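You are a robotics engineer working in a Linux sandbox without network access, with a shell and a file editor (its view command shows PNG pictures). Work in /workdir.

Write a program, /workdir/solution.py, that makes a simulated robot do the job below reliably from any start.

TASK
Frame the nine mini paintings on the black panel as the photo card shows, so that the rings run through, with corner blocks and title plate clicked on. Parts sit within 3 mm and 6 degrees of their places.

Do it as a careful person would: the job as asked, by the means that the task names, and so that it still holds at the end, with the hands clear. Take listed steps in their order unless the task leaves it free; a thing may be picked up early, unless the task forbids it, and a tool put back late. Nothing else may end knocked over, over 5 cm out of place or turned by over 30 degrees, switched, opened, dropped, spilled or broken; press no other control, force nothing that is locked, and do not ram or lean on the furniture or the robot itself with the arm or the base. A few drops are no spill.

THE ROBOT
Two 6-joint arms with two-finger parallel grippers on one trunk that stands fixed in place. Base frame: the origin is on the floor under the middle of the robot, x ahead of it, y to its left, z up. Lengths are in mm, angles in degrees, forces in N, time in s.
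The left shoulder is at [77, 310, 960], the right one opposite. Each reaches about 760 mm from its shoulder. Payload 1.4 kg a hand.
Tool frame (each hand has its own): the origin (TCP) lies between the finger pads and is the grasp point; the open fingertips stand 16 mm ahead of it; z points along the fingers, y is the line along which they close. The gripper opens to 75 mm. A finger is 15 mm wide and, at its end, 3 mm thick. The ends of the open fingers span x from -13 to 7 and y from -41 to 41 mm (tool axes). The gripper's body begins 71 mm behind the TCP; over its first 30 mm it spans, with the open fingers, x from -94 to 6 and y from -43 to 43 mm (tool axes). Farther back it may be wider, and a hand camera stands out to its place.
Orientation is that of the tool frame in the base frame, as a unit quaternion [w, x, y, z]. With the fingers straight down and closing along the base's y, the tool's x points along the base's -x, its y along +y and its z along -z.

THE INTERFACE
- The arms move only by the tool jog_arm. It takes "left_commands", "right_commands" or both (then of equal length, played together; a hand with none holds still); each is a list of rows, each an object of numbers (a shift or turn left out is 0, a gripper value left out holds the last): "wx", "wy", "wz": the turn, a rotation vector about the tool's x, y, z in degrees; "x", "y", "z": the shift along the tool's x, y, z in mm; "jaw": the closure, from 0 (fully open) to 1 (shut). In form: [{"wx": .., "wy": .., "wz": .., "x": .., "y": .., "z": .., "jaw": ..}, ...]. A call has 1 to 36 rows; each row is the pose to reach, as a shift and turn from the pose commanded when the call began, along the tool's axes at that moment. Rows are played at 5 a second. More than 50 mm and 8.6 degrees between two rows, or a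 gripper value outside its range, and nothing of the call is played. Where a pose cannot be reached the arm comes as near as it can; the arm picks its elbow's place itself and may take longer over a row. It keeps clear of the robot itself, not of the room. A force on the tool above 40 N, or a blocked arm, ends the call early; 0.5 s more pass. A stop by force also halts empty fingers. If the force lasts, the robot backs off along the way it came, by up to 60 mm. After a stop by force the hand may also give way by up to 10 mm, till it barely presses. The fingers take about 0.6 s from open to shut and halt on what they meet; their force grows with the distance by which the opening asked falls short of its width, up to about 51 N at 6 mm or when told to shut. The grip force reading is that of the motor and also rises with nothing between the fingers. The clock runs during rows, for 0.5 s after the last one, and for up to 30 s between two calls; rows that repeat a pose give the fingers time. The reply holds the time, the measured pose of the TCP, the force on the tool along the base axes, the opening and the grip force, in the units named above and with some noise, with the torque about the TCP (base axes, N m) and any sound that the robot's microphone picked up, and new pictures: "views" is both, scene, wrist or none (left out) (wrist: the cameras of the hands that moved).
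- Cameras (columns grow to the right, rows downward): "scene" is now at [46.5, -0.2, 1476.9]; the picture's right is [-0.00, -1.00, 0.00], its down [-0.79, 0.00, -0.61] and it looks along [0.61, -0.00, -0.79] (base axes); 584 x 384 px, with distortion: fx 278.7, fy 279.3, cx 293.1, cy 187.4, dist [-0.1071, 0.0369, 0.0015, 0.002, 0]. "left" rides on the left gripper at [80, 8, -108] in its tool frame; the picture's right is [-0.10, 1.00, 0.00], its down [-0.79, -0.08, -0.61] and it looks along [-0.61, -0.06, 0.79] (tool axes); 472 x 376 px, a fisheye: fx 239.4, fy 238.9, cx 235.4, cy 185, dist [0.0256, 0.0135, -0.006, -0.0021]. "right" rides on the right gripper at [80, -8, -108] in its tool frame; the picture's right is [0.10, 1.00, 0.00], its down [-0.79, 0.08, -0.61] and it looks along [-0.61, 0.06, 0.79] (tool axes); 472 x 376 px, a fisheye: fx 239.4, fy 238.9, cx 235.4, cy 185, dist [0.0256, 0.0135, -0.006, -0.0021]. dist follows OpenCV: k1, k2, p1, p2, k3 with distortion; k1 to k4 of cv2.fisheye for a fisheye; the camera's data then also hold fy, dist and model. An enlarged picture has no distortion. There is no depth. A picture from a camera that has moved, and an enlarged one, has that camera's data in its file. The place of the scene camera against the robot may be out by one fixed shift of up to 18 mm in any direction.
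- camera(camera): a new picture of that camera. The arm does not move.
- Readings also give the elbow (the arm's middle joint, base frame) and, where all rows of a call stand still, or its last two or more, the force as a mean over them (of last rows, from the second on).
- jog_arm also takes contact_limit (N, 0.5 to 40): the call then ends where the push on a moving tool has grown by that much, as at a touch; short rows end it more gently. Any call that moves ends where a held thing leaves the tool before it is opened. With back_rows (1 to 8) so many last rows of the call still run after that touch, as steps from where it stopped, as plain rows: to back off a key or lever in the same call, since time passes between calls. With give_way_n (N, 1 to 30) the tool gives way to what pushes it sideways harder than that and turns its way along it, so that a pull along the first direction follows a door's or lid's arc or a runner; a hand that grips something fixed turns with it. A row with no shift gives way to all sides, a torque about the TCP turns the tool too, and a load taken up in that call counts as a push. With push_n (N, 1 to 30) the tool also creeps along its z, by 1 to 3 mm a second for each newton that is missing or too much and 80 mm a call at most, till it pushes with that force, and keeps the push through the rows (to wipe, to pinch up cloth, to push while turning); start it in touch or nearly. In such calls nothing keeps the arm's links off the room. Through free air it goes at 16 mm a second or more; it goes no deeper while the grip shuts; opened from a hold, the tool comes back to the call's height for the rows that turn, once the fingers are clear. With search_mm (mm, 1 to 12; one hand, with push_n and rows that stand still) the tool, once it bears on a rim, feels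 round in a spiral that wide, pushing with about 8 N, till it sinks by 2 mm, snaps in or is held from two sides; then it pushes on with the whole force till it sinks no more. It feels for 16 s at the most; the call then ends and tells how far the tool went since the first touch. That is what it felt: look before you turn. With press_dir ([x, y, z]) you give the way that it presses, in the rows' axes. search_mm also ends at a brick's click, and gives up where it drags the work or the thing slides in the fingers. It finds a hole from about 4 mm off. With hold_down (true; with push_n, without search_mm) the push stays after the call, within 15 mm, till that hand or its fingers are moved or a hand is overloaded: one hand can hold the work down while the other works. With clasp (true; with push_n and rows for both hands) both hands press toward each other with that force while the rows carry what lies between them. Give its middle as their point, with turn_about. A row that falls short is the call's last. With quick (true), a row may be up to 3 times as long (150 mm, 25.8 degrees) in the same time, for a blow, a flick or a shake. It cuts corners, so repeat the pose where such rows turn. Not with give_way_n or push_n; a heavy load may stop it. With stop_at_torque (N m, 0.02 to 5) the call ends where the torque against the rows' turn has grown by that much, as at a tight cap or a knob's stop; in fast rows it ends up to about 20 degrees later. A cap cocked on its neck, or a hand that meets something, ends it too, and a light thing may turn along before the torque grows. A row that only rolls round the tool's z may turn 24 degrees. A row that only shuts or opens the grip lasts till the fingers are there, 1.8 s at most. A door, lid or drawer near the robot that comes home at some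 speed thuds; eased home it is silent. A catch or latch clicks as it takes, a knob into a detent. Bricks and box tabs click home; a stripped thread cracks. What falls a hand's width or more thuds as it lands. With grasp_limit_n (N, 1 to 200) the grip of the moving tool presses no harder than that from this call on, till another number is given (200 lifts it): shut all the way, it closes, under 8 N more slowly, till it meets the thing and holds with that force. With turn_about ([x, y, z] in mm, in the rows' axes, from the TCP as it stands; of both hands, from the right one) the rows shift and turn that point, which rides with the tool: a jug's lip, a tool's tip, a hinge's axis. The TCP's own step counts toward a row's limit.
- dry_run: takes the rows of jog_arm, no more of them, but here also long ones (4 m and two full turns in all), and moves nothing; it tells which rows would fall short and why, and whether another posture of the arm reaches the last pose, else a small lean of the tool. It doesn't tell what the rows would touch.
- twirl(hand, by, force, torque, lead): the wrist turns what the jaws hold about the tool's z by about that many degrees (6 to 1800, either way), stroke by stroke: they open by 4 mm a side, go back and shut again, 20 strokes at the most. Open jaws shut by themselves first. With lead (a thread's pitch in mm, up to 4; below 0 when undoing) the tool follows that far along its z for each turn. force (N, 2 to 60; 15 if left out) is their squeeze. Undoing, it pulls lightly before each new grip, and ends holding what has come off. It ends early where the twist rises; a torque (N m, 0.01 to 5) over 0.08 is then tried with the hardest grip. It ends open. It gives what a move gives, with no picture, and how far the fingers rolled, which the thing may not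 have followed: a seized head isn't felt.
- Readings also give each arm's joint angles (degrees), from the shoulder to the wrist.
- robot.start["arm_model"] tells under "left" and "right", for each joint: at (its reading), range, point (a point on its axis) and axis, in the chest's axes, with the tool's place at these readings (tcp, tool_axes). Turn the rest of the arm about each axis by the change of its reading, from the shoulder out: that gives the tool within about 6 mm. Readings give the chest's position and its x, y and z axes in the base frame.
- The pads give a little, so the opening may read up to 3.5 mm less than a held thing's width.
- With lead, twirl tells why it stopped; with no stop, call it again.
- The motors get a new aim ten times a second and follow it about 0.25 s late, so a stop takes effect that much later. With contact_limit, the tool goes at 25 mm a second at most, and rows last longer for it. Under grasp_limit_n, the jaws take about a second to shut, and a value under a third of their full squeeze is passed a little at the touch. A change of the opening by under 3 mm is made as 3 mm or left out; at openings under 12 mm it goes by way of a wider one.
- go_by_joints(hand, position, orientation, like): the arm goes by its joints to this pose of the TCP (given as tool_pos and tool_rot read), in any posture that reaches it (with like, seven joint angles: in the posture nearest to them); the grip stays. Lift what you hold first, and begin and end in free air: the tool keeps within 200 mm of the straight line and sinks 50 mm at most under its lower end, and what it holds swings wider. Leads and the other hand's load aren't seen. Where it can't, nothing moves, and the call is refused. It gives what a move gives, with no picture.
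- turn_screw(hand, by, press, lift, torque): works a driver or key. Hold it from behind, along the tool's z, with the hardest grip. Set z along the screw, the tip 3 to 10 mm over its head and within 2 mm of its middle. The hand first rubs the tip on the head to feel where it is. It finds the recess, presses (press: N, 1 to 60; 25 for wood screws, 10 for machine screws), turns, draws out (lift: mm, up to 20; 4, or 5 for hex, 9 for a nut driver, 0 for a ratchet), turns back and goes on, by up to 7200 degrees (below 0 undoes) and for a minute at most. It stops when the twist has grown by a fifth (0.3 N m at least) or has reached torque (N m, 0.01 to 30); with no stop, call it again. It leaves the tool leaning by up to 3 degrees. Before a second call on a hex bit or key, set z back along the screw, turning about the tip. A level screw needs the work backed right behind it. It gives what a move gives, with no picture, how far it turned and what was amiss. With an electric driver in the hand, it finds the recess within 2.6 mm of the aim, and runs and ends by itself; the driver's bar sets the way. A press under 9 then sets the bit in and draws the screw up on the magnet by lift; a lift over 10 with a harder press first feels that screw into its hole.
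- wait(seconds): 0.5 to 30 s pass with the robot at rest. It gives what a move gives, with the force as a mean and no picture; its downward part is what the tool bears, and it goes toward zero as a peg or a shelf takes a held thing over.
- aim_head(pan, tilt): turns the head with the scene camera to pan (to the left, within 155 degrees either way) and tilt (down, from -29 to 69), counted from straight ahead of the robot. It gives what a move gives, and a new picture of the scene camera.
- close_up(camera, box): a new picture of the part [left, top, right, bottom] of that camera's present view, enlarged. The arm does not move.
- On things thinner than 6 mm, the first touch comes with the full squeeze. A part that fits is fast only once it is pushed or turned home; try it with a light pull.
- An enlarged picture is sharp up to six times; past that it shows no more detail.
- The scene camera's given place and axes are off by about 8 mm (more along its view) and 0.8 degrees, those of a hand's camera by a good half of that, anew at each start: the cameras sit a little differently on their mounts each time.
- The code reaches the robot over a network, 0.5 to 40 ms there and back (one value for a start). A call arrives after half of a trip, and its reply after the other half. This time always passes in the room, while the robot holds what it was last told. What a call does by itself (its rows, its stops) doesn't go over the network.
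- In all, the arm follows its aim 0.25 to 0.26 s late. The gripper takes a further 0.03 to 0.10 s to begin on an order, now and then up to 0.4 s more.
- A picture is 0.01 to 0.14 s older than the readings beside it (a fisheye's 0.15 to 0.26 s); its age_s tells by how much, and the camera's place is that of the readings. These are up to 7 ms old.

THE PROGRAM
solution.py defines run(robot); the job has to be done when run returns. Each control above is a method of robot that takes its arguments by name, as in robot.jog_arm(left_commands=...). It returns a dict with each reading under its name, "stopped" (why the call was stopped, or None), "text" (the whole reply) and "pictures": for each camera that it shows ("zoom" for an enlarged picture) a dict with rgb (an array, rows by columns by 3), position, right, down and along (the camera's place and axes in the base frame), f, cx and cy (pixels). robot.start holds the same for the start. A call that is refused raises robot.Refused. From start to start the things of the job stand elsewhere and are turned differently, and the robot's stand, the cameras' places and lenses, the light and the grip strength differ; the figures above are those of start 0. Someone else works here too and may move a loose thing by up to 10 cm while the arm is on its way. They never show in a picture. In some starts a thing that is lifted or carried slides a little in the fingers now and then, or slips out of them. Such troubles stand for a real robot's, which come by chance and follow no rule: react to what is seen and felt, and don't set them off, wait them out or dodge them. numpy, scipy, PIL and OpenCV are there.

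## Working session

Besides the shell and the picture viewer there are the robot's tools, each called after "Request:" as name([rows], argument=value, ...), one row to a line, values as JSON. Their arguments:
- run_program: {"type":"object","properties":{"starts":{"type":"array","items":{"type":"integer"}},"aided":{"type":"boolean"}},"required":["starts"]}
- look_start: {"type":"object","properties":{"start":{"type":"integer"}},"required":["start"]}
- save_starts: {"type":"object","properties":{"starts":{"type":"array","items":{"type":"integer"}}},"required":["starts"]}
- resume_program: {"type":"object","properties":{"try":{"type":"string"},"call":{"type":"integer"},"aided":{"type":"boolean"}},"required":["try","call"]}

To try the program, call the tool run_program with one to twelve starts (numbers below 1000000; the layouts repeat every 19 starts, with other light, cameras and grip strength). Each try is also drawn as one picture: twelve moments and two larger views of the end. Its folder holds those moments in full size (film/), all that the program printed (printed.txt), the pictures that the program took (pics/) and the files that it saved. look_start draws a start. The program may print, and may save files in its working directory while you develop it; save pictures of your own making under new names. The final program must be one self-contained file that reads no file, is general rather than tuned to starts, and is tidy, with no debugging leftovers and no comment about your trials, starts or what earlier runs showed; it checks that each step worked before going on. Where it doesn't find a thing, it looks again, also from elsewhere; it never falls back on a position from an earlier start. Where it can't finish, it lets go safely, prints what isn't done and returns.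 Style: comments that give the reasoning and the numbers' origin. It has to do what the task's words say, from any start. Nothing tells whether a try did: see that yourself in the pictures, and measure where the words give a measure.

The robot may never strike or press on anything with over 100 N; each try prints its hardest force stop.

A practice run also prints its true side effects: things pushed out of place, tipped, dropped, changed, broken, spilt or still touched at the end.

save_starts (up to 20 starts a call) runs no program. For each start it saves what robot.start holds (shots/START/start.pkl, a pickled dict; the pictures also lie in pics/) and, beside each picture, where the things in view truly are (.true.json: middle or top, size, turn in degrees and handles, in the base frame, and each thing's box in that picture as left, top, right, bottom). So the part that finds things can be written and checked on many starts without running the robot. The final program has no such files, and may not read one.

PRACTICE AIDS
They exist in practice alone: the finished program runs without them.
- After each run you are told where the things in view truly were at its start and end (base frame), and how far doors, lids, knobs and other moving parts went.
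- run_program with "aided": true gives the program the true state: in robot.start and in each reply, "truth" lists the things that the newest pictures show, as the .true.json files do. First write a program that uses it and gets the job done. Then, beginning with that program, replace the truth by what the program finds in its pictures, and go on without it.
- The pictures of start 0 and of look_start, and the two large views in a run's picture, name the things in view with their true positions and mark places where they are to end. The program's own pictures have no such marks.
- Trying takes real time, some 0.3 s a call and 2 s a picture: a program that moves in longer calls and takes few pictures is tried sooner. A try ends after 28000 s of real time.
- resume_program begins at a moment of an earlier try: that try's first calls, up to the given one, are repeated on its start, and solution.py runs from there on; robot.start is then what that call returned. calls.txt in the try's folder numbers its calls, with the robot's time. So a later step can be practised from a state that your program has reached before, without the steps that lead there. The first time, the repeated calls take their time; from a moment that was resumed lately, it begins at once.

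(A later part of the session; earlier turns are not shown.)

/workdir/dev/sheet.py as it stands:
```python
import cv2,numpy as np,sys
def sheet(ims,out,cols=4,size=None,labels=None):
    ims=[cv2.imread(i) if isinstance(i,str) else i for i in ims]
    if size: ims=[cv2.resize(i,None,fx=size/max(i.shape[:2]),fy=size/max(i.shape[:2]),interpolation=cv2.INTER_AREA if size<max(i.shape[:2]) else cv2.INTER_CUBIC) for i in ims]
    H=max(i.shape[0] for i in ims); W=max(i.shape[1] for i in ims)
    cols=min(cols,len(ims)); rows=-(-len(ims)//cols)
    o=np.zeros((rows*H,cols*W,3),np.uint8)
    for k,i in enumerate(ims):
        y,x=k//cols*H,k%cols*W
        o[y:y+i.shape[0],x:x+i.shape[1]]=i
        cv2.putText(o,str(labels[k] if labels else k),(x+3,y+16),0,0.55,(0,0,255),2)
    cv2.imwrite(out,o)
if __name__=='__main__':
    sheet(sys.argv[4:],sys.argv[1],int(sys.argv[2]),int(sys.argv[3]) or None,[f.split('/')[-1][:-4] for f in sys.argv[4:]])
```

```bash
cd /workdir && for s in 100 103; do echo == $s; grep -n -E "DROP|FOUND|TROUBLE|STEP|identify|SLIDE|END" runs/040_start$s/trace.txt | sed 's/^[0-9]*://' | awk '/DROP/{f=1} f' | cut -c1-135 | head -95; done
```

```text
== 100
 336   447 DROP painting 1 off 21 [430.1 147.5 821.7]
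 340   457 TROUBLE test drop
 368   550    FOUND painting 1 [406.1 170.1 774.5] tilt 179
 368   550 STEP painting 9 [444.3 297.6 764.7] left cost 1.2 lean 0 seat 8 [ 64.  -64.    7.5] real 994
 379   582 DROP painting 9 off 21 [452.1 148.7 821.7]
 383   595 TROUBLE test drop
 401   650    FOUND painting 9 [512.5 191.8 772.7] tilt 180
 401   650 STEP painting 5 [380.1 505.3 755.7] left cost 1.2 lean 0 seat 4 [0.  0.  7.5] real 1170
 412   668 DROP painting 5 off 23 [409.6 149.2 821.7]
 416   679 TROUBLE test drop
 424   683    FOUND painting 5 [407.  158.4 798.6] tilt 21
 424   683 STEP painting 7 [279.2 328.2 761.6] left cost 1.5 lean -5 seat 6 [-64.  -64.    7.5] real 1238
 425   702 TROUBLE stopped in row 13 (left hand): the arm was blocked (arm near the robot's body); the commanded pose is now the measur
 432   705 STEP painting 7 [279.2 328.3 761.6] left cost 1.5 lean -5 seat 6 [-64.  -64.    7.5] real 1262
 447   719 TROUBLE the hand does not get to its place
 454   722 STEP painting 7 [279.2 328.6 761. ] left cost 1.4 lean 0 seat 6 [-64.  -64.    7.5] real 1293
 469   736 TROUBLE the hand does not get to its place
 476   740    FOUND painting 7 [277.  328.2 769.4] tilt 14
 476   740 STEP painting 7 [278.9 328.2 761.7] left cost 1.6 lean -5 seat 6 [-64.  -64.    7.5] real 1326
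 491   755 TROUBLE the hand does not get to its place
 498   759 STEP painting 7 [279.4 328.7 760.5] left cost 1.4 lean 0 seat 6 [-64.  -64.    7.5] real 1358
 513   773 TROUBLE the hand does not get to its place
 520   776    FOUND painting 7 [277.  328.2 769.5] tilt 14
 520   776 STEP painting 6 [569.6 299.  764.7] left cost 1.3 lean 5 seat 5 [64.   0.   7.5] real 1390
 523   784 TROUBLE the painting 6 is not where it was
 530   788    FOUND painting 6 [569.5 299.  772.7] tilt 0
 530   788 STEP painting 2 [363.8 378.7 764.7] left cost 1.4 lean 5 seat 1 [ 0.  64.   7.5] real 1414
 533   796 TROUBLE the painting 2 is not where it was
 540   799    FOUND painting 2 [363.9 378.8 772.7] tilt 0
 540   799 STEP painting 7 [279.1 328.2 761.7] left cost 2.3 lean -15 seat 6 [-64.  -64.    7.5] real 1432
 555   815 TROUBLE the hand does not get to its place
 562   819    FOUND painting 6 [569.6 298.9 772.7] tilt 0
 562   819 STEP painting 6 [569.6 298.9 764.7] left cost 2.4 lean 10 seat 5 [64.   0.   7.5] real 1470
 573   836 DROP painting 6 off 17 [465.1 144.3 821.7]
 577   847 TROUBLE test drop
 585   852    FOUND painting 6 [462.  143.9 804.2] tilt 5
 585   852    FOUND painting 2 [363.8 378.7 772.7] tilt 0
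 585   852 STEP painting 6 [462.7 143.9 796.2] left cost 6.5 lean 15 seat 5 [64.   0.   7.5] real 1539
 605   891 DROP painting 6 off 18 [ 396.9 -114.   821.7]
 609   901 TROUBLE test drop
 617   907    FOUND painting 2 [363.8 378.7 772.7] tilt 0
 627   962    FOUND painting 6 [587.  502.2 780. ] tilt 0
 627   962 STEP painting 3 [436.5 361.1 764.7] left cost 3.3 lean 20 seat 2 [64.  64.   7.5] real 1723
 638   978 DROP painting 3 off 22 [380.4 147.7 821.7]
 642   989 TROUBLE test drop
 650   995    FOUND painting 2 [363.7 378.6 772.7] tilt 0
 650   995    FOUND painting 3 [390.  167.  790.9] tilt 0
 665  1060    FOUND painting 5 [ 418.  -175.   772.7] tilt 180
 665  1060 STEP painting 2 [363.7 378.7 764.7] left cost 3.9 lean 10 seat 1 [ 0.  64.   7.5] real 1910
 679  1098 TROUBLE the panel is not where it was
 695  1115 STEP painting 2 [361.4 263.3 764.7] left cost 2.4 lean 10 seat 1 [ 0.  64.   7.5] real 2005
 725  1148 STEP painting 7 [280.4 329.6 759.2] left cost 4.1 lean -10 seat 6 [-64.  -64.    7.5] real 2065
 749  1178 STEP painting 3 [390.4 167.  782.9] left cost 4.8 lean 25 seat 2 [64.  64.   7.5] real 2124
 773  1205 STEP rail [ 479.9 -280.4  764.7] right cost 5.1 lean 20 seat 0 [  0. 111.   0.] real 2173
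 801  1241 STEP corner block [ 670.4 -474.7  755.7] right cost 8.9 lean 45 seat None [365.  260.  764.7] real 2237
 822  1274 STEP corner block [365.  260.  764.7] left cost 0.2 lean -5 seat 1 [-111.  111.    0.] real 2288
 908  1358 STEP corner block [ 687.5 -236.7  755.6] right cost 8.0 lean 40 seat None [ 365.  -510.   755.7] real 2486
 928  1391 STEP corner block [ 365.  -510.   755.7] right cost 0.5 lean -5 seat 0 [111. 111.   0.] real 2531
 964  1432 STEP painting 1 [404.3 169.1 782.4] right cost 20.1 lean 45 seat None [ 365.  -308.   789.7] real 2623
 979  1462 TROUBLE the hand does not get to its place
 986  1468 STEP painting 1 [419.1 167.7 779.1] left cost 17.9 lean 45 seat None [400.  373.  789.7] real 2681
 989  1487   identify changed painting 1
 989  1487 STEP painting 1 [415.6 170.4 776.9] left cost 2.1 lean 15 seat 0 [-64.   64.    7.5] real 2697
 995  1498   identify changed painting 5
 995  1498 STEP painting 5 [414.6 167.5 780. ] left cost 2.7 lean 0 seat 4 [0.  0.  7.5] real 2711
1022  1524 STEP painting 9 [512.7 191.5 780.7] left cost 22.3 lean 0 seat None [435.  330.  780.7] real 2780
1039  1567 STEP painting 9 [435.  330.  780.7] left cost 18.3 lean 45 seat None [400.  373.  789.7] real 2852
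1056  1613 STEP painting 9 [400.  373.  789.7] left cost 9.8 lean -40 seat None [365.  330.  764.7] real 2911
1073  1646 STEP painting 9 [365.  330.  764.7] left cost 1.2 lean 0 seat 8 [ 64.  -64.    7.5] real 2951
1076  1651   identify changed painting 9
1076  1651 STEP painting 9 [366.2 329.6 764.6] left cost 1.2 lean 0 seat 8 [ 64.  -64.    7.5] real 2958
1100  1681 STEP painting 6 [587.  502.2 772. ] left cost 7.1 lean 25 seat None [365.  295.  764.7] real 3009
1106  1691   identify changed painting 4
1106  1691 STEP painting 1 [ 417.  -178.8  780.7] right cost 18.7 lean 45 seat None [ 369.  -201.9  789.7] real 3045
1124  1748 STEP painting 1 [ 369.  -201.9  789.7] left cost 10.2 lean 30 seat None [365.  266.6 787.7] real 3120
1128  1770   identify changed painting 1
1128  1770 STEP painting 1 [ 362.4 -189.1  790.2] right cost 11.6 lean 0 seat None [361.7 219.3 787.7] real 3156
1132  1794   identify changed painting 1
1132  1794 STEP painting 1 [ 370.  -201.7  789.4] left cost 10.2 lean 30 seat None [365.  266.6 787.7] real 3190
1159  1842 STEP painting 1 [365.  260.  764.7] left cost 1.2 lean 0 seat 0 [-64.   64.    7.5] real 3250
1162  1848 TROUBLE the painting 1 is not where it was
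1169  1851    FOUND painting 1 [360.2 275.7 772.7] tilt 0
1169  1851 STEP painting 1 [360.2 275.7 764.7] left cost 2.0 lean 5 seat 0 [-64.   64.    7.5] real 3265
1172  1862   identify changed painting 6
1172  1862 STEP painting 6 [359.7 275.5 764.7] left cost 2.4 lean 10 seat 5 [64.   0.   7.5] real 3274
1196  1887 STEP painting 1 [596.6 497.3 755.8] left cost 2.8 lean 0 seat None (array([14.9, 13.4,  0. ]), 0) real 3322
1199  1897   identify changed painting 4
1206  1902 STEP painting 4 [595.8 500.6 754.8] left cost 2.4 lean 0 seat None (array([7.4, 6.7, 0. ]), 0) real 3345
1222  1923    FOUND painting 4 [580.7 482.7 784.4] tilt 0
1222  1923 STEP painting 4 [580.7 482.7 776.4] left cost 3.8 lean 20 seat 3 [-64.    0.    7.5] real 3374
1225  1931 TROUBLE the painting 4 is not where it was
1232  1935    FOUND painting 4 [580.6 482.4 784.4] tilt 0
1232  1935 STEP painting 4 [580.6 482.4 776.4] left cost 6.0 lean 20 seat 3 [-64.    0.    7.5] real 3393
1268  1976 STEP painting 1 [592.4 501.8 760.1] left cost 6.3 lean 25 seat 0 [-64.   64.    7.5] real 3456
1271  1984 TROUBLE the painting 1 is not where it was
== 103
 307   379 DROP painting 9 off 23 [484.4 195.5 827.3]
 308   382 TROUBLE stopped in row 5 (left hand): the held thing left the tool; the commanded pose is now the measured one
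 316   386    FOUND painting 9 [483.2 327.2 778.3] tilt 0
 316   386 STEP painting 8 [388.  390.1 770.3] left cost 1.2 lean 0 seat 7 [  0.  -64.    7.5] real 700
 327   404 DROP painting 8 off 15 [410.9 187.1 827.3]
 331   414 TROUBLE test drop
 339   418    FOUND painting 8 [407.  227.  790.3] tilt 22
 339   418 STEP painting 7 [353.1 582.7 761.3] left cost 1.2 lean 0 seat 6 [-64.  -64.    7.5] real 753
 350   438 DROP painting 7 off 21 [397.4 192.7 827.3]
 354   450 TROUBLE test drop
 362   456    FOUND painting 7 [414.4 207.7 792.7] tilt 0
 382   507    FOUND painting 8 [406.6 201.3 807.7] tilt 2
 382   507 STEP painting 8 [406.8 201.5 799.7] left cost 2.8 lean -5 seat 7 [  0.  -64.    7.5] real 894
 385   512   identify changed painting 7
 385   512 STEP painting 7 [405.5 201.7 800.3] left cost 2.7 lean -5 seat 6 [-64.  -64.    7.5] real 900
 402   529 DROP painting 7 off 14 [471.6 186.2 827.3]
 406   538 TROUBLE test drop
 414   542    FOUND painting 8 [408.1 229.6 788.8] tilt 23
 414   542    FOUND painting 7 [488.1 218.8 780.9] tilt 0
 414   542 STEP painting 7 [488.1 218.8 772.9] left cost 5.1 lean -15 seat 6 [-64.  -64.    7.5] real 951
 453   580 STEP painting 2 [399.9 464.4 770.3] left cost 1.2 lean 0 seat 1 [ 0.  64.   7.5] real 1021
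 464   593 DROP painting 2 off 21 [429.1 192.1 827.3]
 468   607 TROUBLE test drop
 481   636    FOUND painting 8 [406.9 230.8 790.3] tilt 26
 481   636    FOUND painting 2 [423.9 207.9 814.3] tilt 14
 481   636 STEP painting 2 [422.4 209.2 806.5] left cost 2.8 lean 5 seat 1 [ 0.  64.   7.5] real 1148
 495   675 DROP painting 2 off 23 [454.1 195.6 827.3]
 499   685 TROUBLE test drop
 507   688    FOUND painting 2 [488.9 230.5 778.3] tilt 21
 507   688 STEP painting 2 [488.9 227.7 770.8] left cost 1.6 lean 5 seat 1 [ 0.  64.   7.5] real 1214
 534   721 STEP painting 8 [405.4 225.7 783. ] left cost 1.7 lean -10 seat 7 [  0.  -64.    7.5] real 1275
 562   752 STEP painting 9 [483.2 327.2 770.3] left cost 1.9 lean 0 seat 8 [ 64.  -64.    7.5] real 1332
 571   766 TROUBLE stopped in row 4 (left hand): the held thing left the tool; the commanded pose is now the measured one
 579   771    FOUND painting 9 [481.8 328.3 778.3] tilt 0
 579   771 STEP painting 3 [549.  400.5 770.3] left cost 2.8 lean 5 seat 2 [64.  64.   7.5] real 1364
 606   805 STEP painting 9 [481.8 328.3 770.3] left cost 3.1 lean 10 seat 8 [ 64.  -64.    7.5] real 1428
 633   836 STEP painting 1 [578.6 486.8 770.3] left cost 4.2 lean 25 seat 0 [-64.   64.    7.5] real 1488
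 657   865 STEP rail [ 563.6 -162.2  770.3] right cost 8.7 lean 35 seat 1 [-111.    0.    0.] real 1539
 673   888 TROUBLE stopped in row 5 (right hand): the held thing left the tool; the commanded pose is now the measured one
 681   893    FOUND rail [ 556.  -163.8  783.3] tilt 0
 681   893 STEP rail [ 556.  -163.7  770.3] right cost 8.9 lean 10 seat None [ 435.  -160.   770.3] real 1587
 702   923 STEP rail [ 435.  -160.   770.3] left cost 4.5 lean 25 seat 1 [-111.    0.    0.] real 1633
 727   954 STEP corner block [ 407.9 -495.1  761.3] right cost 1.8 lean -15 seat 1 [-111.  111.    0.] real 1685
 798  1033 STEP painting 5 [586.  593.9 761.3] left cost 9.7 lean 45 seat None [400.  400.  770.3] real 1876
 808  1051 TROUBLE stopped in row 3 (left hand): the held thing left the tool; the commanded pose is now the measured one
 816  1056    FOUND painting 5 [586.1 594.2 769.3] tilt 0
 816  1056 STEP painting 4 [645.  271.5 767.8] left cost 8.8 lean 45 seat None [400.  400.  770.3] real 1913
 836  1086 STEP painting 4 [400.  400.  770.3] left cost 1.3 lean 5 seat 3 [-64.    0.    7.5] real 1959
 860  1116 STEP corner block [ 359.3 -312.9  770.2] right cost 5.4 lean 0 seat None [ 365.  -125.   770.3] real 2018
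 879  1148 STEP corner block [ 365.  -125.   770.3] left cost 0.3 lean -5 seat 2 [-111. -111.    0.] real 2065
 922  1199 STEP painting 5 [586.1 594.2 761.3] left cost 11.9 lean 45 seat None [400.  400.  770.3] real 2174
 939  1227 STEP painting 5 [400.  400.  770.3] left cost 1.2 lean 0 seat 4 [0.  0.  7.5] real 2215
 970  1257 SLIDE left [418.   60.9 772.9] to [537.3  61.5 772.9]
1001  1296 STEP painting 6 [406.5 320.5 770.3] left cost 2.1 lean 5 seat 5 [64.   0.   7.5] real 2408
1038  1337 END real 2481
```

```bash
cd /workdir && for s in 101 102; do echo == $s; grep -E "DROP|FOUND|TROUBLE|STEP|identify|SLIDE|END|REVISIT" runs/040_start$s/trace.txt | awk '/DROP/{f=1} f' | cut -c1-125 | head -58; tail -1 runs/040_start$s/trace.txt; done
```

```text
== 101
 370   428 DROP painting 7 off 20 [388.4  10.4 825.2]
 374   439 TROUBLE test drop
 402   562    FOUND painting 7 [335.5  52.9 772.7] tilt 172
 402   562 STEP rail [ 462.1 -361.5  768.2] right cost 1.4 lean 0 seat 0 [  0. 111.   0.] real 1094
 438   616 STEP painting 6 [396.8 114.6 768.1] right cost 1.9 lean -10 seat 5 [64.   0.   7.5] real 1168
 449   631 DROP painting 6 off 17 [ 441.5 -247.6  825.2]
 453   645 TROUBLE test drop
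 497   855    FOUND painting 6 [ 468.3 -308.   776.3] tilt 180
 497   855 STEP corner block [ 490.9 -658.2  759.1] right cost 3.1 lean 25 seat 0 [111. 111.   0.] real 1624
 534   909 STEP painting 1 [505.3  76.  768.2] left cost 3.4 lean 20 seat 0 [-64.   64.    7.5] real 1712
 546   926 DROP painting 1 off 23 [450.1  15.  825.2]
 550   936 TROUBLE test drop
 573  1029    FOUND painting 1 [446.9  64.7 774.9] tilt 16
 573  1029 STEP painting 9 [394.5 225.1 768.1] left cost 6.0 lean 0 seat None [400.  120.  768.2] real 1930
 591  1054 STEP painting 9 [400.  120.  768.2] right cost 2.0 lean -15 seat 8 [ 64.  -64.    7.5] real 1972
 613  1081 DROP painting 9 off 24 [ 419.9 -255.2  825.2]
 617  1094 TROUBLE test drop
 666  1333 STEP painting 2 [587.1 368.3 759.2] left cost 6.6 lean 15 seat None [400.  120.  768.2] real 2498
 684  1391 STEP painting 2 [400.  120.  768.2] right cost 2.0 lean -15 seat 1 [ 0.  64.   7.5] real 2561
 696  1411 DROP painting 2 off 22 [ 446.9 -253.8  825.2]
 700  1422 TROUBLE test drop
 708  1426    FOUND painting 2 [ 444.5 -263.2  800.7] tilt 14
 708  1426 STEP painting 2 [ 444.5 -261.4  793. ] right cost 2.7 lean -5 seat 1 [ 0.  64.   7.5] real 2639
 722  1473 DROP painting 2 off 19 [ 443.9 -250.9  825.2]
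 726  1482 TROUBLE test drop
 775  1730    FOUND painting 2 [ 405.  -281.4  773.5] tilt 167
 775  1730 STEP painting 4 [606.4 276.2 764.3] left cost 7.9 lean 30 seat None [365.  120.  768.2] real 3163
 795  1791 STEP painting 4 [365.  120.  768.2] left cost 1.7 lean 10 seat 3 [-64.    0.    7.5] real 3225
 822  1825 STEP painting 5 [423.  342.5 765.8] left cost 6.4 lean 5 seat None [365.  120.  768.2] real 3278
 839  1854 STEP painting 5 [365.  120.  768.2] right cost 2.3 lean 15 seat 4 [0.  0.  7.5] real 3317
 864  1888 STEP painting 3 [593.6 113.2 764.5] left cost 8.5 lean 35 seat None [365.  120.  768.2] real 3369
 885  1921 STEP painting 3 [365.  120.  768.2] right cost 2.3 lean 15 seat 2 [64.  64.   7.5] real 3411
 916  1958 STEP corner block [ 724.3 -512.   759.1] right cost 16.7 lean 55 seat None [ 400.  -615.   759.2] real 3471
 934  1983 STEP corner block [ 400.  -615.   759.2] right cost 2.7 lean 20 seat 1 [-111.  111.    0.] real 3505
 970  2023 STEP painting 7 [334.1  51.  780.6] left cost 22.3 lean -5 seat None [365.  225.  784.2] real 3580
 988  2058 STEP painting 7 [365.  225.  784.2] right cost 18.2 lean 45 seat None [ 361.  -516.9  793.2] real 3624
1007  2098 STEP painting 7 [ 361.  -516.9  793.2] right cost 9.7 lean 45 seat None [ 540.  -440.   768.2] real 3685
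1024  2132 STEP painting 7 [ 540.  -440.   768.2] right cost 1.2 lean 0 seat 6 [-64.  -64.    7.5] real 3726
1027  2139   identify changed painting 7
1027  2139 STEP painting 7 [ 539.5 -440.3  768. ] right cost 1.2 lean 0 seat 6 [-64.  -64.    7.5] real 3734
1051  2165 STEP painting 6 [ 469.5 -309.6  784.3] right cost 22.2 lean 0 seat None [ 365.  -615.   775.2] real 3781
1068  2195 STEP painting 6 [ 365.  -615.   775.2] right cost 18.2 lean 45 seat None [ 361.  -516.9  793.2] real 3825
1085  2227 STEP painting 6 [ 361.  -516.9  793.2] right cost 9.7 lean 45 seat None [ 365.  -615.   759.2] real 3872
1103  2263 STEP painting 6 [ 365.  -615.   759.2] right cost 1.2 lean 0 seat 5 [64.   0.   7.5] real 3913
1106  2269   identify changed painting 6
1106  2269 STEP painting 6 [ 365.9 -616.3  759.2] right cost 1.2 lean 0 seat 5 [64.   0.   7.5] real 3919
1131  2298 STEP painting 1 [447.2  67.  767.2] right cost 5.6 lean 0 seat None [ 365.  -615.   759.2] real 3968
1150  2330 STEP painting 1 [ 365.  -615.   759.2] right cost 1.3 lean 0 seat 0 [-64.   64.    7.5] real 4011
1214  2400 TROUBLE the painting 1 does not go onto its seat
1230  2421 STEP painting 1 [ 365.3 -613.8  759.2] right cost 3.0 lean 15 seat 0 [-64.   64.    7.5] real 4200
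1298  2510 TROUBLE the painting 1 does not go onto its seat
1313  2528 STEP painting 1 [ 365.4 -611.1  759.1] right cost 5.2 lean 15 seat 0 [-64.   64.    7.5] real 4401
1382  2615 TROUBLE the painting 1 does not go onto its seat
1397  2634 STEP painting 1 [ 365.6 -613.   759.2] right cost 6.0 lean -15 seat 0 [-64.   64.    7.5] real 4592
1467  2725 TROUBLE the painting 1 does not go onto its seat
1481  2741 STEP painting 1 [ 365.  -510.   768.2] right cost 8.0 lean 15 seat None [365.  120.  768.2] real 4791
1500  2792 STEP painting 1 [365.  120.  768.2] left cost 3.5 lean 20 seat 0 [-64.   64.    7.5] real 4842
1576  2872 TROUBLE the painting 1 does not go onto its seat
9851 13776 END real 23502
== 102
 308   350 DROP painting 5 off 25 [485.3 207.  818.5]
 312   364 TROUBLE test drop
 320   370    FOUND painting 5 [482.8 221.7 776.4] tilt 35
 320   370 STEP painting 9 [493.7 348.8 761.6] left cost 1.2 lean 0 seat 8 [ 64.  -64.    7.5] real 692
 331   385 DROP painting 9 off 25 [466.8 206.6 818.5]
 335   399 TROUBLE test drop
 343   405    FOUND painting 9 [474.2 209.1 791.9] tilt 13
 384   500 STEP painting 4 [364.6 364.9 761.5] left cost 1.2 lean 0 seat 3 [-64.    0.    7.5] real 909
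 396   519 DROP painting 4 off 24 [426.6 206.2 818.5]
 400   531 TROUBLE test drop
 408   534    FOUND painting 9 [474.9 204.9 791.9] tilt 12
 449   646 STEP painting 7 [458.8 432.9 761.6] left cost 1.2 lean 0 seat 6 [-64.  -64.    7.5] real 1166
 461   667 DROP painting 7 off 24 [410.3 205.8 818.5]
 465   679 TROUBLE test drop
 473   684    FOUND painting 7 [399. 207. 813.] tilt 19
 473   684 STEP painting 6 [376.8 441.9 761.6] left cost 1.3 lean 5 seat 5 [64.   0.   7.5] real 1241
 484   714 DROP painting 6 off 21 [459.6 203.1 818.5]
 488   725 TROUBLE test drop
 496   730    FOUND painting 6 [480.1 232.4 771. ] tilt 4
 496   730    FOUND painting 5 [388.3 230.7 770.7] tilt 178
 496   730    FOUND painting 7 [399.1 208.3 813. ] tilt 19
 496   730    FOUND painting 8 [463.9 264.5 769.6] tilt 0
 496   730 STEP painting 6 [480.2 231.9 763.1] left cost 2.8 lean 0 seat 5 [64.   0.   7.5] real 1326
 503   766 TROUBLE stopped in row 4 (left hand): the force on the tool passed its limit at 42 N (the readings are from after 
 510   771    FOUND painting 7 [398.7 207.9 813. ] tilt 19
 515   796    FOUND painting 8 [616.3 412.2 786.5] tilt 2
 520   826    FOUND painting 6 [550.7 583.8 776.6] tilt 0
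 520   826    FOUND painting 4 [662.6 540.  760.6] tilt 0
 530   865    FOUND painting 9 [466.9 247.8 777.5] tilt 19
 530   865 STEP painting 7 [396.1 208.6 805.4] left cost 3.1 lean 5 seat 6 [-64.  -64.    7.5] real 1584
 554   905 TROUBLE the fingers came down on something
 561   910    FOUND painting 5 [462.1 252.8 802.2] tilt 0
 561   910    FOUND painting 7 [387.3 230.7 770.7] tilt 178
 561   910 STEP painting 5 [462.  252.8 794.2] left cost 1.2 lean 0 seat 4 [0.  0.  7.5] real 1706
 567   936   identify changed painting 6
 567   936 STEP painting 6 [462.4 254.5 790.8] left cost 1.3 lean 5 seat 5 [64.   0.   7.5] real 1732
 578   947 DROP painting 6 off 23 [442.3 205.  818.5]
 582   959 TROUBLE test drop
 590   965    FOUND painting 6 [465.7 185.  800.1] tilt 4
 590   965    FOUND painting 7 [445.  262.6 802.2] tilt 0
 590   965 STEP painting 6 [465.7 185.5 792.2] left cost 2.7 lean 0 seat 5 [64.   0.   7.5] real 1807
 596   988   identify changed painting 9
 596   988 STEP painting 9 [464.  185.3 795.1] left cost 2.6 lean 0 seat 8 [ 64.  -64.    7.5] real 1832
 626  1018 STEP painting 7 [445.  262.6 794.2] left cost 1.2 lean 0 seat 6 [-64.  -64.    7.5] real 1899
 629  1023 TROUBLE the painting 7 is not where it was
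 636  1026    FOUND painting 7 [479.2 231.8 802.2] tilt 0
 636  1026 STEP painting 7 [479.1 231.8 794.2] left cost 1.2 lean 0 seat 6 [-64.  -64.    7.5] real 1918
 642  1041   identify changed painting 6
 642  1041 STEP painting 6 [481.9 234.1 794.1] left cost 1.2 lean 0 seat 5 [64.   0.   7.5] real 1936
 656  1055 TROUBLE the panel is not where it was
 663  1066 TROUBLE something lies where the painting 6 was to go
 669  1073 TROUBLE something lies where the painting 6 was to go
 675  1081 TROUBLE something lies where the painting 6 was to go
 682  1090 TROUBLE something lies where the painting 6 was to go
 689  1099 TROUBLE something lies where the painting 6 was to go
 696  1110 TROUBLE something lies where the painting 6 was to go
 702  1117 TROUBLE something lies where the painting 6 was to go
 707  1123 TROUBLE something lies where the painting 6 was to go
1736  2539 END real 4821
```

```bash
cd /workdir && sed -n '/^ *1150 /,/^ *1215 /p' runs/040_start101/trace.txt | cut -c1-150 | head -40; echo; grep -A45 "^ 642  1041 STEP" runs/040_start102/trace.txt | cut -c1-150; ls runs/040_start101/ov | awk -F_ '$1>1150 && $1<1175' | tr '\n' ' '; cat src/30_arm.py | sed -n 95,290p
```

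```text
1150  2330 STEP painting 1 [ 365.  -615.   759.2] right cost 1.3 lean 0 seat 0 [-64.   64.    7.5] real 4011
1153  2338   loc pain s0.88 n171/1 arm [ 0.   0.2 -0.6  0.3 -0.7 -0. ] thing [-0.  -0.6  0.1 -0.2  0.4  0.1]
1156  2340   loc pain s0.87 n176/1 arm [-0.2 -0.2  0.1  0.1 -0.3 -0. ] thing [ 0.6  0.6 -0.  -0.1  0.2  0. ]
1157  2342   lower short 1.6 F [-1.   0.7  0.2]
1158  2343   lower short -1.5 F [ 0.  -0.8 -0.1]
1159  2345   shut 50 49.4
1162  2347   load s0.92 n167/9 [-0.3 -0.1 -1.  -0.1 -0.1 -0.2] w 49.4
1165  2356   load s0.94 n109/2 [ 0. -0.  0.  0. -0. -0.] w 49.4
1165  2356   loc panel s0.80 n552/1 arm [-0.6 -1.2  0.5  0.7 -0.3 -0. ] thing [ 0.1  0.2 -0.  -0.   0.   0. ]
1165  2356    seat [ 2.7  1.1 47.8  0.3  0.6 -0.7] zmax 48.1
1168  2359   load s0.95 n87/2 [ 0. -0.  0.  0. -0. -0.] w 49.4
1168  2359   loc panel s0.77 n540/1 arm [ 0.5 -0.6  0.1  0.3 -0.3 -0.1] thing [-0.1  0.2 -0.  -0.   0.   0.1]
1168  2359    seat [-0.6  0.5 10.4  0.   0.   0.1] zmax 10.4
1169  2360    ! ["stopped in row 4 (right hand): the force on the tool changed by as much as was asked; the commanded pose now lies on the row's line,
1170  2361    ! ["stopped in row 3 (right hand): the force on the tool changed by as much as was asked; the commanded pose now lies on the row's line,
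1171  2363    ! ["stopped in row 3 (right hand): the force on the tool changed by as much as was asked; the commanded pose now lies on the row's line,
1171  2363   lower short 9.7 F [2.4 1.4 2.9]
1173  2364   load s0.93 n87/2 [ 0. -0. -0.  0. -0. -0.] w 49.4
1173  2364   loc panel s0.80 n533/1 arm [-0.9  0.8  0.3  0.1 -0.2  0.1] thing [ 0.3 -0.3 -0.  -0.   0.  -0.1]
1173  2364    seat [-1.5 -0.9  8.7  0.1 -0.   0.3] zmax 8.7
1177  2367   load s0.92 n87/2 [ 0. -0. -0.  0. -0. -0.] w 49.4
1177  2367   loc panel s0.75 n549/1 arm [-0.3 -0.1 -0.1  0.3 -0.2 -0. ] thing [ 0.1  0.   0.  -0.   0.   0. ]
1177  2367    seat [ 0.4 -0.3 11.  -0.3  0.3  0.2] zmax 11.2
1178  2368    ! ["stopped in row 4 (right hand): the force on the tool changed by as much as was asked; the commanded pose now lies on the row's line,
1179  2370    ! ["stopped in row 3 (right hand): the force on the tool changed by as much as was asked; the commanded pose now lies on the row's line,
1179  2370   lower short 9.7 F [-0.1 -0.2  0.8]
1181  2371   load s0.90 n87/2 [-0. -0. -0.  0. -0. -0.] w 49.4
1181  2371   loc panel s0.80 n518/1 arm [ 0.3 -0.3  0.1  0.2 -0.2 -0. ] thing [-0.1  0.1 -0.  -0.   0.   0. ]
1181  2371    seat [ 0.6 -0.6  8.6 -0.1  0.2 -0. ] zmax 8.7
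1185  2374   load s0.98 n87/2 [ 0.  -0.1 -0.3  0.  -0.8 -0.1] w 49.4
1185  2374   loc panel s0.76 n522/1 arm [ 0.2 -0.5 -0.   0.2 -0.2 -0. ] thing [-0.1  0.2  0.  -0.   0.   0. ]
1185  2374    seat [ 0.1  0.3 12.1 -0.1  1.   0. ] zmax 12.4
1186  2375    ! ["stopped in row 4 (right hand): the force on the tool changed by as much as was asked; the commanded pose now lies on the row's line,
1187  2377    ! ["stopped in row 4 (right hand): the force on the tool changed by as much as was asked; the commanded pose now lies on the row's line,
1187  2377   lower short 10.9 F [-2.5 -2.   0.4]
1189  2378   load s0.96 n87/2 [-0. -0. -0.  0. -0. -0.] w 49.4
1189  2378   loc panel s0.76 n535/1 arm [-0.7  0.5  0.4  0.2 -0.2  0. ] thing [ 0.3 -0.2 -0.  -0.   0.  -0. ]
1189  2378    seat [-0.   0.8 10.1 -0.  -0.3  0.3] zmax 10.2
1193  2381   load s0.96 n92/2 [-0. -0. -0.  0. -0. -0.] w 49.4
1193  2381   loc panel s0.80 n512/1 arm [-0.2  0.2 -0.8  0.2 -0.   0.1] thing [ 0.1 -0.1  0.  -0.  -0.  -0. ]

 642  1041 STEP painting 6 [481.9 234.1 794.1] left cost 1.2 lean 0 seat 5 [64.   0.   7.5] real 1936
 643  1042    ! ['stops so far: 1, the hardest at 42 N']
 644  1043    ! ['stops so far: 1, the hardest at 42 N']
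 645  1043   loc pain s0.91 n175/3 arm [-0.1 -0.   0.2  0.1  0.1 -0. ] thing [ 0.1  0.1 -0.1 -0.1 -0.   0.1]
 646  1044    ! ['stops so far: 1, the hardest at 42 N']
 647  1045    ! ['stops so far: 1, the hardest at 42 N']
 648  1045   loc pain s0.89 n178/3 arm [-0.  -0.   0.5  0.1  0.  -0. ] thing [-0.   0.1 -0.1 -0.  -0.  -0. ]
 649  1047    ! ['stops so far: 1, the hardest at 42 N']
 649  1047   lower short -0.1 F [-0.9  0.1  1.4]
 650  1049    ! ['stops so far: 1, the hardest at 42 N']
 650  1049   shut 50 49.6
 651  1050    ! ['stops so far: 1, the hardest at 42 N']
 652  1051    ! ['stops so far: 1, the hardest at 42 N']
 653  1051   load s0.86 n169/9 [-0.7 -0.1  0.  -0.   0.2 -0. ] w 49.6
 654  1054    ! ['stops so far: 1, the hardest at 42 N']
 655  1055    ! ['stops so far: 1, the hardest at 42 N']
 656  1055   load s0.93 n100/2 [ 0. -0.  0.  0. -0. -0.] w 49.6
 656  1055   loc panel s0.41 n773/4 NONE
 656  1055 TROUBLE the panel is not where it was
 657  1056    ! ['stops so far: 1, the hardest at 42 N']
 658  1061    ! ['stops so far: 1, the hardest at 42 N']
 659  1062    ! ['stops so far: 1, the hardest at 42 N']
 660  1062   load s0.41 n171/9 [ 0.2  0.1  0.6  0.1  0.3 -0. ] w 50.7
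 661  1064    ! ['stops so far: 1, the hardest at 42 N', "stopped in row 4 (left hand): the force on the tool changed by as much as was asked; the com
 662  1065    ! ['stops so far: 1, the hardest at 42 N', "stopped in row 3 (left hand): the force on the tool changed by as much as was asked; the com
 663  1066    ! ['stops so far: 1, the hardest at 42 N', "stopped in row 3 (left hand): the force on the tool changed by as much as was asked; the com
 663  1066   lower short 28.6 F [2.4 0.4 3. ]
 663  1066 TROUBLE something lies where the painting 6 was to go
 664  1067    ! ['stops so far: 1, the hardest at 42 N']
 665  1070    ! ['stops so far: 1, the hardest at 42 N']
 666  1071    ! ['stops so far: 1, the hardest at 42 N']
 667  1071   load s0.53 n170/9 [ 1.3 -0.2 -0.6 -0.1  3.2  0.2] w 50.5
 668  1072    ! ['stops so far: 1, the hardest at 42 N', "stopped in row 3 (left hand): the force on the tool changed by as much as was asked; the com
 669  1073    ! ['stops so far: 1, the hardest at 42 N', "stopped in row 3 (left hand): the force on the tool changed by as much as was asked; the com
 669  1073   lower short 15.2 F [1.9 0.7 0.4]
 669  1073 TROUBLE something lies where the painting 6 was to go
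 670  1074    ! ['stops so far: 1, the hardest at 42 N']
 671  1077    ! ['stops so far: 1, the hardest at 42 N']
 672  1078    ! ['stops so far: 1, the hardest at 42 N']
 673  1078   load s0.84 n170/9 [-1.5 -0.  -3.2  0.  -1.  -0.3] w 49.6
 674  1080    ! ['stops so far: 1, the hardest at 42 N', "stopped in row 3 (left hand): the force on the tool changed by as much as was asked; the com
 675  1081    ! ['stops so far: 1, the hardest at 42 N', "stopped in row 3 (left hand): the force on the tool changed by as much as was asked; the com
 675  1081   lower short 18.9 F [-0.3 -0.5  1.9]
 675  1081 TROUBLE something lies where the painting 6 was to go
 676  1082    ! ['stops so far: 1, the hardest at 42 N']
 677  1085    ! ['stops so far: 1, the hardest at 42 N']
1153_pain.jpg 1156_pain.jpg 1162_holdpain.jpg 1165_holdpain.jpg 1165_panel.jpg 1168_holdpain.jpg 1168_panel.jpg 1173_holdpain.jpg 1173_panel.jpg         start = robot.start
        points = start['arm_model'][name]['point']
        self.base = np.array([points[0][0], points[0][1], points[1][2]]) + start['chest position']
        self.errors = np.zeros(len(self.ERROR_SPREAD))
        self.doubt = np.diag(self.ERROR_SPREAD ** 2)
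        self.failures = []      # tool poses at which a step went wrong
        self.snaps = 0          # clicks heard so far
        self.take(start)
        self.command = self.reading.copy()
        picture = start['pictures'][name]
        self.mount = inverse(self.reading) @ given_pose(picture)
        self.lens = View(picture, np.eye(4))
        self.load = self.hold = None  # the part in the fingers, and its pose in the tool frame

    def take(self, reply):
        w, x, y, z = reply[self.name + '_tool_rot']
        self.reading = pose(Rotation.from_quat([x, y, z, w]).as_matrix(), reply[self.name + '_tool_pos'])
        self.opening = reply[self.name + '_grip_width']
        self.force = np.array(reply[self.name + '_wrist_force'])
        self.reply = reply
        self.listen(reply)

    def listen(self, reply):
        self.snaps += any(word in str(reply.get('heard')) for word in ('snap', 'click'))

    # Where the tool truly is.

    def error_at(self, reading):
        return Posture(self.base, reading).error_map() @ self.errors

    def tool(self):
        return nudged(self.reading, self.error_at(self.reading))

    def as_read(self, tool):
        reading = tool
        for _ in range(3):
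            reading = nudged(tool, -self.error_at(reading))
        return reading

    def spread(self):
        slopes = Posture(self.base, self.reading).error_map()
        return np.sqrt(np.diag(slopes @ self.doubt @ slopes.T))

    def learn(self, tool, covariance):
        """Kalman update of the error terms with a seen tool pose. Gives the weighted surprise."""
        slopes = Posture(self.base, self.reading).error_map()
        weights = np.linalg.inv(slopes @ self.doubt @ slopes.T + covariance)
        surprise = weights @ (twist_between(self.reading, tool) - slopes @ self.errors)
        self.errors += self.doubt @ slopes.T @ surprise
        self.doubt -= self.doubt @ slopes.T @ weights @ slopes @ self.doubt
        return surprise

    def forget(self, distance, angle):
        """Play in the joints makes the local rest fade with every move."""
        keep = np.ones(len(self.errors))
        keep[-6:] = 0.9 * math.exp(-distance / 120 - angle / 40)
        self.errors *= keep
        self.doubt *= np.outer(keep, keep)
        self.doubt[-6:, -6:] += np.diag((1 - keep[-6:] ** 2) * self.LOCAL_SPREAD ** 2)

    def note_failure(self):
        """Other ways are preferred from now on, and the next look searches 4 mm and 0.8 degrees wider."""
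        self.failures.append(self.tool())
        self.doubt += np.diag((self.ERROR_SPREAD / 3) ** 2)

    def points(self, opening=None):
        """Points on the hand and on what it holds."""
        points = gripper_points(self.opening if opening is None else opening)
        return np.vstack([points, transform(self.hold, self.load.kind.skin)]) if self.load else points

    # Moves.

    def jog(self, commands, opening=None, **options):
        """Plays commanded poses, one a row. Tells whether they ran to their end."""
        before = self.reading
        # A row may step 50 mm and 8.6 degrees at the most, and a call has 36 rows.
        commands = [blend(a, b, (k + 1) / count) for a, b in zip([self.command] + commands, commands)
                    for count in [1 + int(max(np.divide(apart(a, b), (48, 8.3))))] for k in range(count)]
        for first in range(0, len(commands), 36):
            rows = []
            for command in commands[first:first + 36]:
                step = inverse(self.command) @ command
                rows.append(dict(zip(('x', 'y', 'z', 'wx', 'wy', 'wz'),
                                     map(float, [*step[:3, 3], *rotation_vector(step)]))))
                if opening is not None:
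                    rows[-1]['jaw'] = float(np.clip(1 - opening / FULL_OPENING, 0, 1))
            self.take(self.robot.jog_arm(**{self.name + '_commands': rows}, **options))
            self.command = command
            if self.reply['stopped'] or 'push_n' in options:
                self.command = self.reading.copy()
                break
        self.forget(*apart(before, self.reading))
        return not (commands and self.reply['stopped'])

    @staticmethod
    def paced(way, step):
        """Poses along way(share) in rows of `step` mm or 7.5 degrees, easing in and out."""
        shares = np.linspace(0, 1, 21)
        poses = [way(share) for share in shares]
        rows = np.cumsum([0] + [max(d / step, a / 7.5, 1e-6) for d, a in map(apart, poses, poses[1:])])
        count = math.ceil(rows[-1] + (rows[-1] > 1.5))
        marks = np.clip((np.arange(1, count + 1) - 0.5) / (count - 1), 0, 1) if count > 2 \
            else np.arange(1, count + 1) / count
        return [way(np.interp(mark * rows[-1], rows, shares)) for mark in marks]

    def line(self, start, end, step):
        return [] if max(apart(start, end)) < 0.02 else self.paced(lambda share: blend(start, end, share), step)

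    def in_reach(self, command):
        posture = Posture(self.base, command)
        excess = max(0.0, posture.stretch - UPPER_ARM - FOREARM + 3)
        return shift(*rotation((0, 0, posture.azimuth))[:, 0] * -excess) @ command

    def route(self, tool, points, level, retreat=0.0):
        """Commands that take the tool up till its points are above the level, across, and down.

        With `retreat` the crossing is made that much nearer to the shoulder.
        """
        start, end = self.command, self.as_read(tool)
        level -= min(self.error_at(start)[2], self.error_at(end)[2])

        def raised(command):
            return self.in_reach(shift(z=max(0.0, level - transform(command, points)[:, 2].min())) @ command)

        def drawn_in(command):
            posture = Posture(self.base, command)
            back = np.clip(posture.radius - 300, 0, retreat)
            return shift(*rotation((0, 0, posture.azimuth))[:, 0] * -back) @ command

        first, last = (Posture(self.base, drawn_in(raised(command))) for command in (start, end))
        rows = self.line(start, raised(start), 25) + self.line(raised(start), first.tool, 35)
        rows += self.paced(lambda share: raised(tool_between(self.base, first, last, share)), 30 if self.load else 42)
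        return rows + self.line(last.tool, raised(end), 35) + self.line(raised(end), end, 20)

    def settle(self):
        """Allows for the gap between where the tool was sent and where it is.

        Friction stops it about 0.6 mm off at random, and making up for all of that
        would overshoot. A gap four times as wide is no chance.
        """
        self.command = blend(self.command, self.reading, 1 if apart(self.command, self.reading)[0] > 2.5 else 0.4)

    def move(self, tool, step=25, opening=None, **options):
        self.settle()
        return self.jog(self.line(self.command, self.as_read(tool), step), opening, **options)

    def push_down(self, force, rows, **options):
        return self.grip(None, rows, push_n=force, press_dir=[float(-value) for value in self.command[2, :3]], **options)

    def grip(self, opening, rows=1, **options):
        return self.jog([self.command] * rows, opening, **options)

    # Its camera.

    def screens(self, load=False, margin=1.5):
        back = inverse(self.mount)
        result = [(gripper_shape(self.opening), back, margin)]
        if load and self.load:
            result.append((self.load.shape, back @ self.hold, margin))
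        return result

    def find_fingers(self):
        """The fingers' fit in the camera's picture, by which it tells where it sits: some way off its given place."""
        picture = self.close_up(np.array(list(itertools.product([0], (-42, 42), (-30, 20)))))
        fingers, view = Shape(*finger_solids(self.opening)), View(picture, self.mount)
        guesses = [guess for scale in np.arange(0.84, 1.17, 0.04)
                   for guess in slide_guesses(fingers, np.eye(4), view, (), 5, 1, scales=[scale])]
        return max((refine(fingers, guess, view, [5, 5, 5, 0.4, 0.4, 0.4], pivot=self.mount[:3, 3], prior=np.eye(4))
                    for guess in guesses), key=lambda fit: fit.support)

    def close_up(self, points, border=12):
        """An enlarged picture that holds these points of the tool frame, as far as the camera sees them."""
        # A picture is a quarter of a second old, and the soft arm needs as long again to come to rest.
        self.take(self.robot.wait(seconds=0.5))
        pixels = self.lens.project(transform(inverse(self.mount), points))
        box = box_around(pixels, border, self.lens, least=80)
        reply = self.robot.close_up(camera=self.name, box=box)
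        self.listen(reply)
        return reply['pictures']['zoom']

    def view(self, picture, load=False):
        return View(picture, self.tool() @ self.mount, self.screens(load))


def box_around(pixels, border, view, least):
    size = np.array([view.width, view.height])
    low, high = np.clip(pixels.min(axis=0) - border, 0, size), np.clip(pixels.max(axis=0) + border, 0, size)
    half = np.maximum(high - low, least) / 2
    middle = np.clip((low + high) / 2, half, size - half)
    return [int(value) for value in (*(middle - half), *(middle + half))]
```

```bash
cd /workdir && python3 dev/sheet.py view/a.jpg 3 560 runs/040_start101/ov/1156_pain.jpg runs/040_start101/ov/1168_panel.jpg runs/040_start101/ov/1173_panel.jpg runs/040_start102/ov/0656_panel.jpg runs/040_start102/ov/0660_holdpain.jpg runs/040_start102/ov/0673_holdpain.jpg; python3 - <<'E'
import cv2
for r,n in(('101','0402'),('102','0636')):
    import glob
    print(glob.glob('/workdir/runs/040_start%s/ov/%s*'%(r,n)))
E
grep -E "survey" runs/040_start101/trace.txt | awk '$1>360 && $1<780' | cut -c1-70
```

```text
['/workdir/runs/040_start101/ov/0402_survey.jpg']
['/workdir/runs/040_start102/ov/0636_survey.jpg']
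 382   445 survey 17 new [] panel [ 413.3 -120.5  770.8] -90.3 edge [ 
 387   479 survey 17 new [] panel [ 413.3 -120.5  770.8] -90.3 edge [ 
 392   511 survey 17 new [] panel [ 413.3 -120.5  770.8] -90.3 edge [ 
 397   539 survey 17 new [] panel [ 413.3 -120.5  770.8] -90.3 edge [ 
 402   562 survey 18 new ['painting 7'] panel [ 413.3 -120.5  770.8] -
 461   651 survey 17 new [] panel [ 413.3 -120.5  770.8] -90.3 edge [ 
 466   685 survey 17 new [] panel [ 413.3 -120.5  770.8] -90.3 edge [ 
 471   718 survey 17 new [] panel [ 413.3 -120.5  770.8] -90.3 edge [ 
 476   741 survey 17 new [] panel [ 413.3 -120.5  770.8] -90.3 edge [ 
 481   766 survey 17 new [] panel [ 413.3 -120.5  770.8] -90.3 edge [ 
 487   801 survey 17 new [] panel [ 413.3 -120.5  770.8] -90.3 edge [ 
 492   829 survey 17 new [] panel [ 413.3 -120.5  770.8] -90.3 edge [ 
 497   855 survey 18 new ['painting 6'] panel [ 413.3 -120.5  770.8] -
 558   942 survey 17 new [] panel [ 413.3 -120.5  770.8] -90.3 edge [ 
 563   973 survey 17 new [] panel [ 413.3 -120.5  770.8] -90.3 edge [ 
 568  1005 survey 17 new [] panel [ 413.3 -120.5  770.8] -90.3 edge [ 
 573  1029 survey 18 new ['painting 1'] panel [ 413.3 -120.5  770.8] -
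 625  1101 survey 17 new [] panel [ 413.3 -120.5  770.8] -90.3 edge [ 
 630  1134 survey 17 new [] panel [ 413.3 -120.5  770.8] -90.3 edge [ 
 635  1163 survey 17 new [] panel [ 413.3 -120.5  770.8] -90.3 edge [ 
 640  1179 survey 17 new [] panel [ 413.3 -120.5  770.8] -90.3 edge [ 
 645  1211 survey 17 new [] panel [ 413.3 -120.5  770.8] -90.3 edge [ 
 651  1245 survey 17 new [] panel [ 413.3 -120.5  770.8] -90.3 edge [ 
 656  1276 survey 17 new [] panel [ 413.3 -120.5  770.8] -90.3 edge [ 
 661  1301 survey 17 new [] panel [ 413.3 -120.5  770.8] -90.3 edge [ 
 666  1333 survey 17 new [] panel [ 413.3 -120.5  770.8] -90.3 edge [ 
 708  1426 survey 17 new ['painting 2'] panel [ 413.3 -120.5  770.8] -
 734  1487 survey 16 new [] panel [ 413.3 -120.6  770.8] -90.3 edge [ 
 739  1522 survey 16 new [] panel [ 413.3 -120.6  770.8] -90.3 edge [ 
 744  1550 survey 16 new [] panel [ 413.3 -120.6  770.8] -90.3 edge [ 
 749  1571 survey 16 new [] panel [ 413.3 -120.6  770.8] -90.3 edge [ 
 754  1605 survey 16 new [] panel [ 413.3 -120.6  770.8] -90.3 edge [ 
 760  1642 survey 16 new [] panel [ 413.3 -120.6  770.8] -90.3 edge [ 
 765  1676 survey 16 new [] panel [ 413.3 -120.6  770.8] -90.3 edge [ 
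 770  1700 survey 16 new [] panel [ 413.3 -120.6  770.8] -90.3 edge [ 
 775  1730 survey 17 new ['painting 2'] panel [ 413.3 -120.6  770.8] -
```

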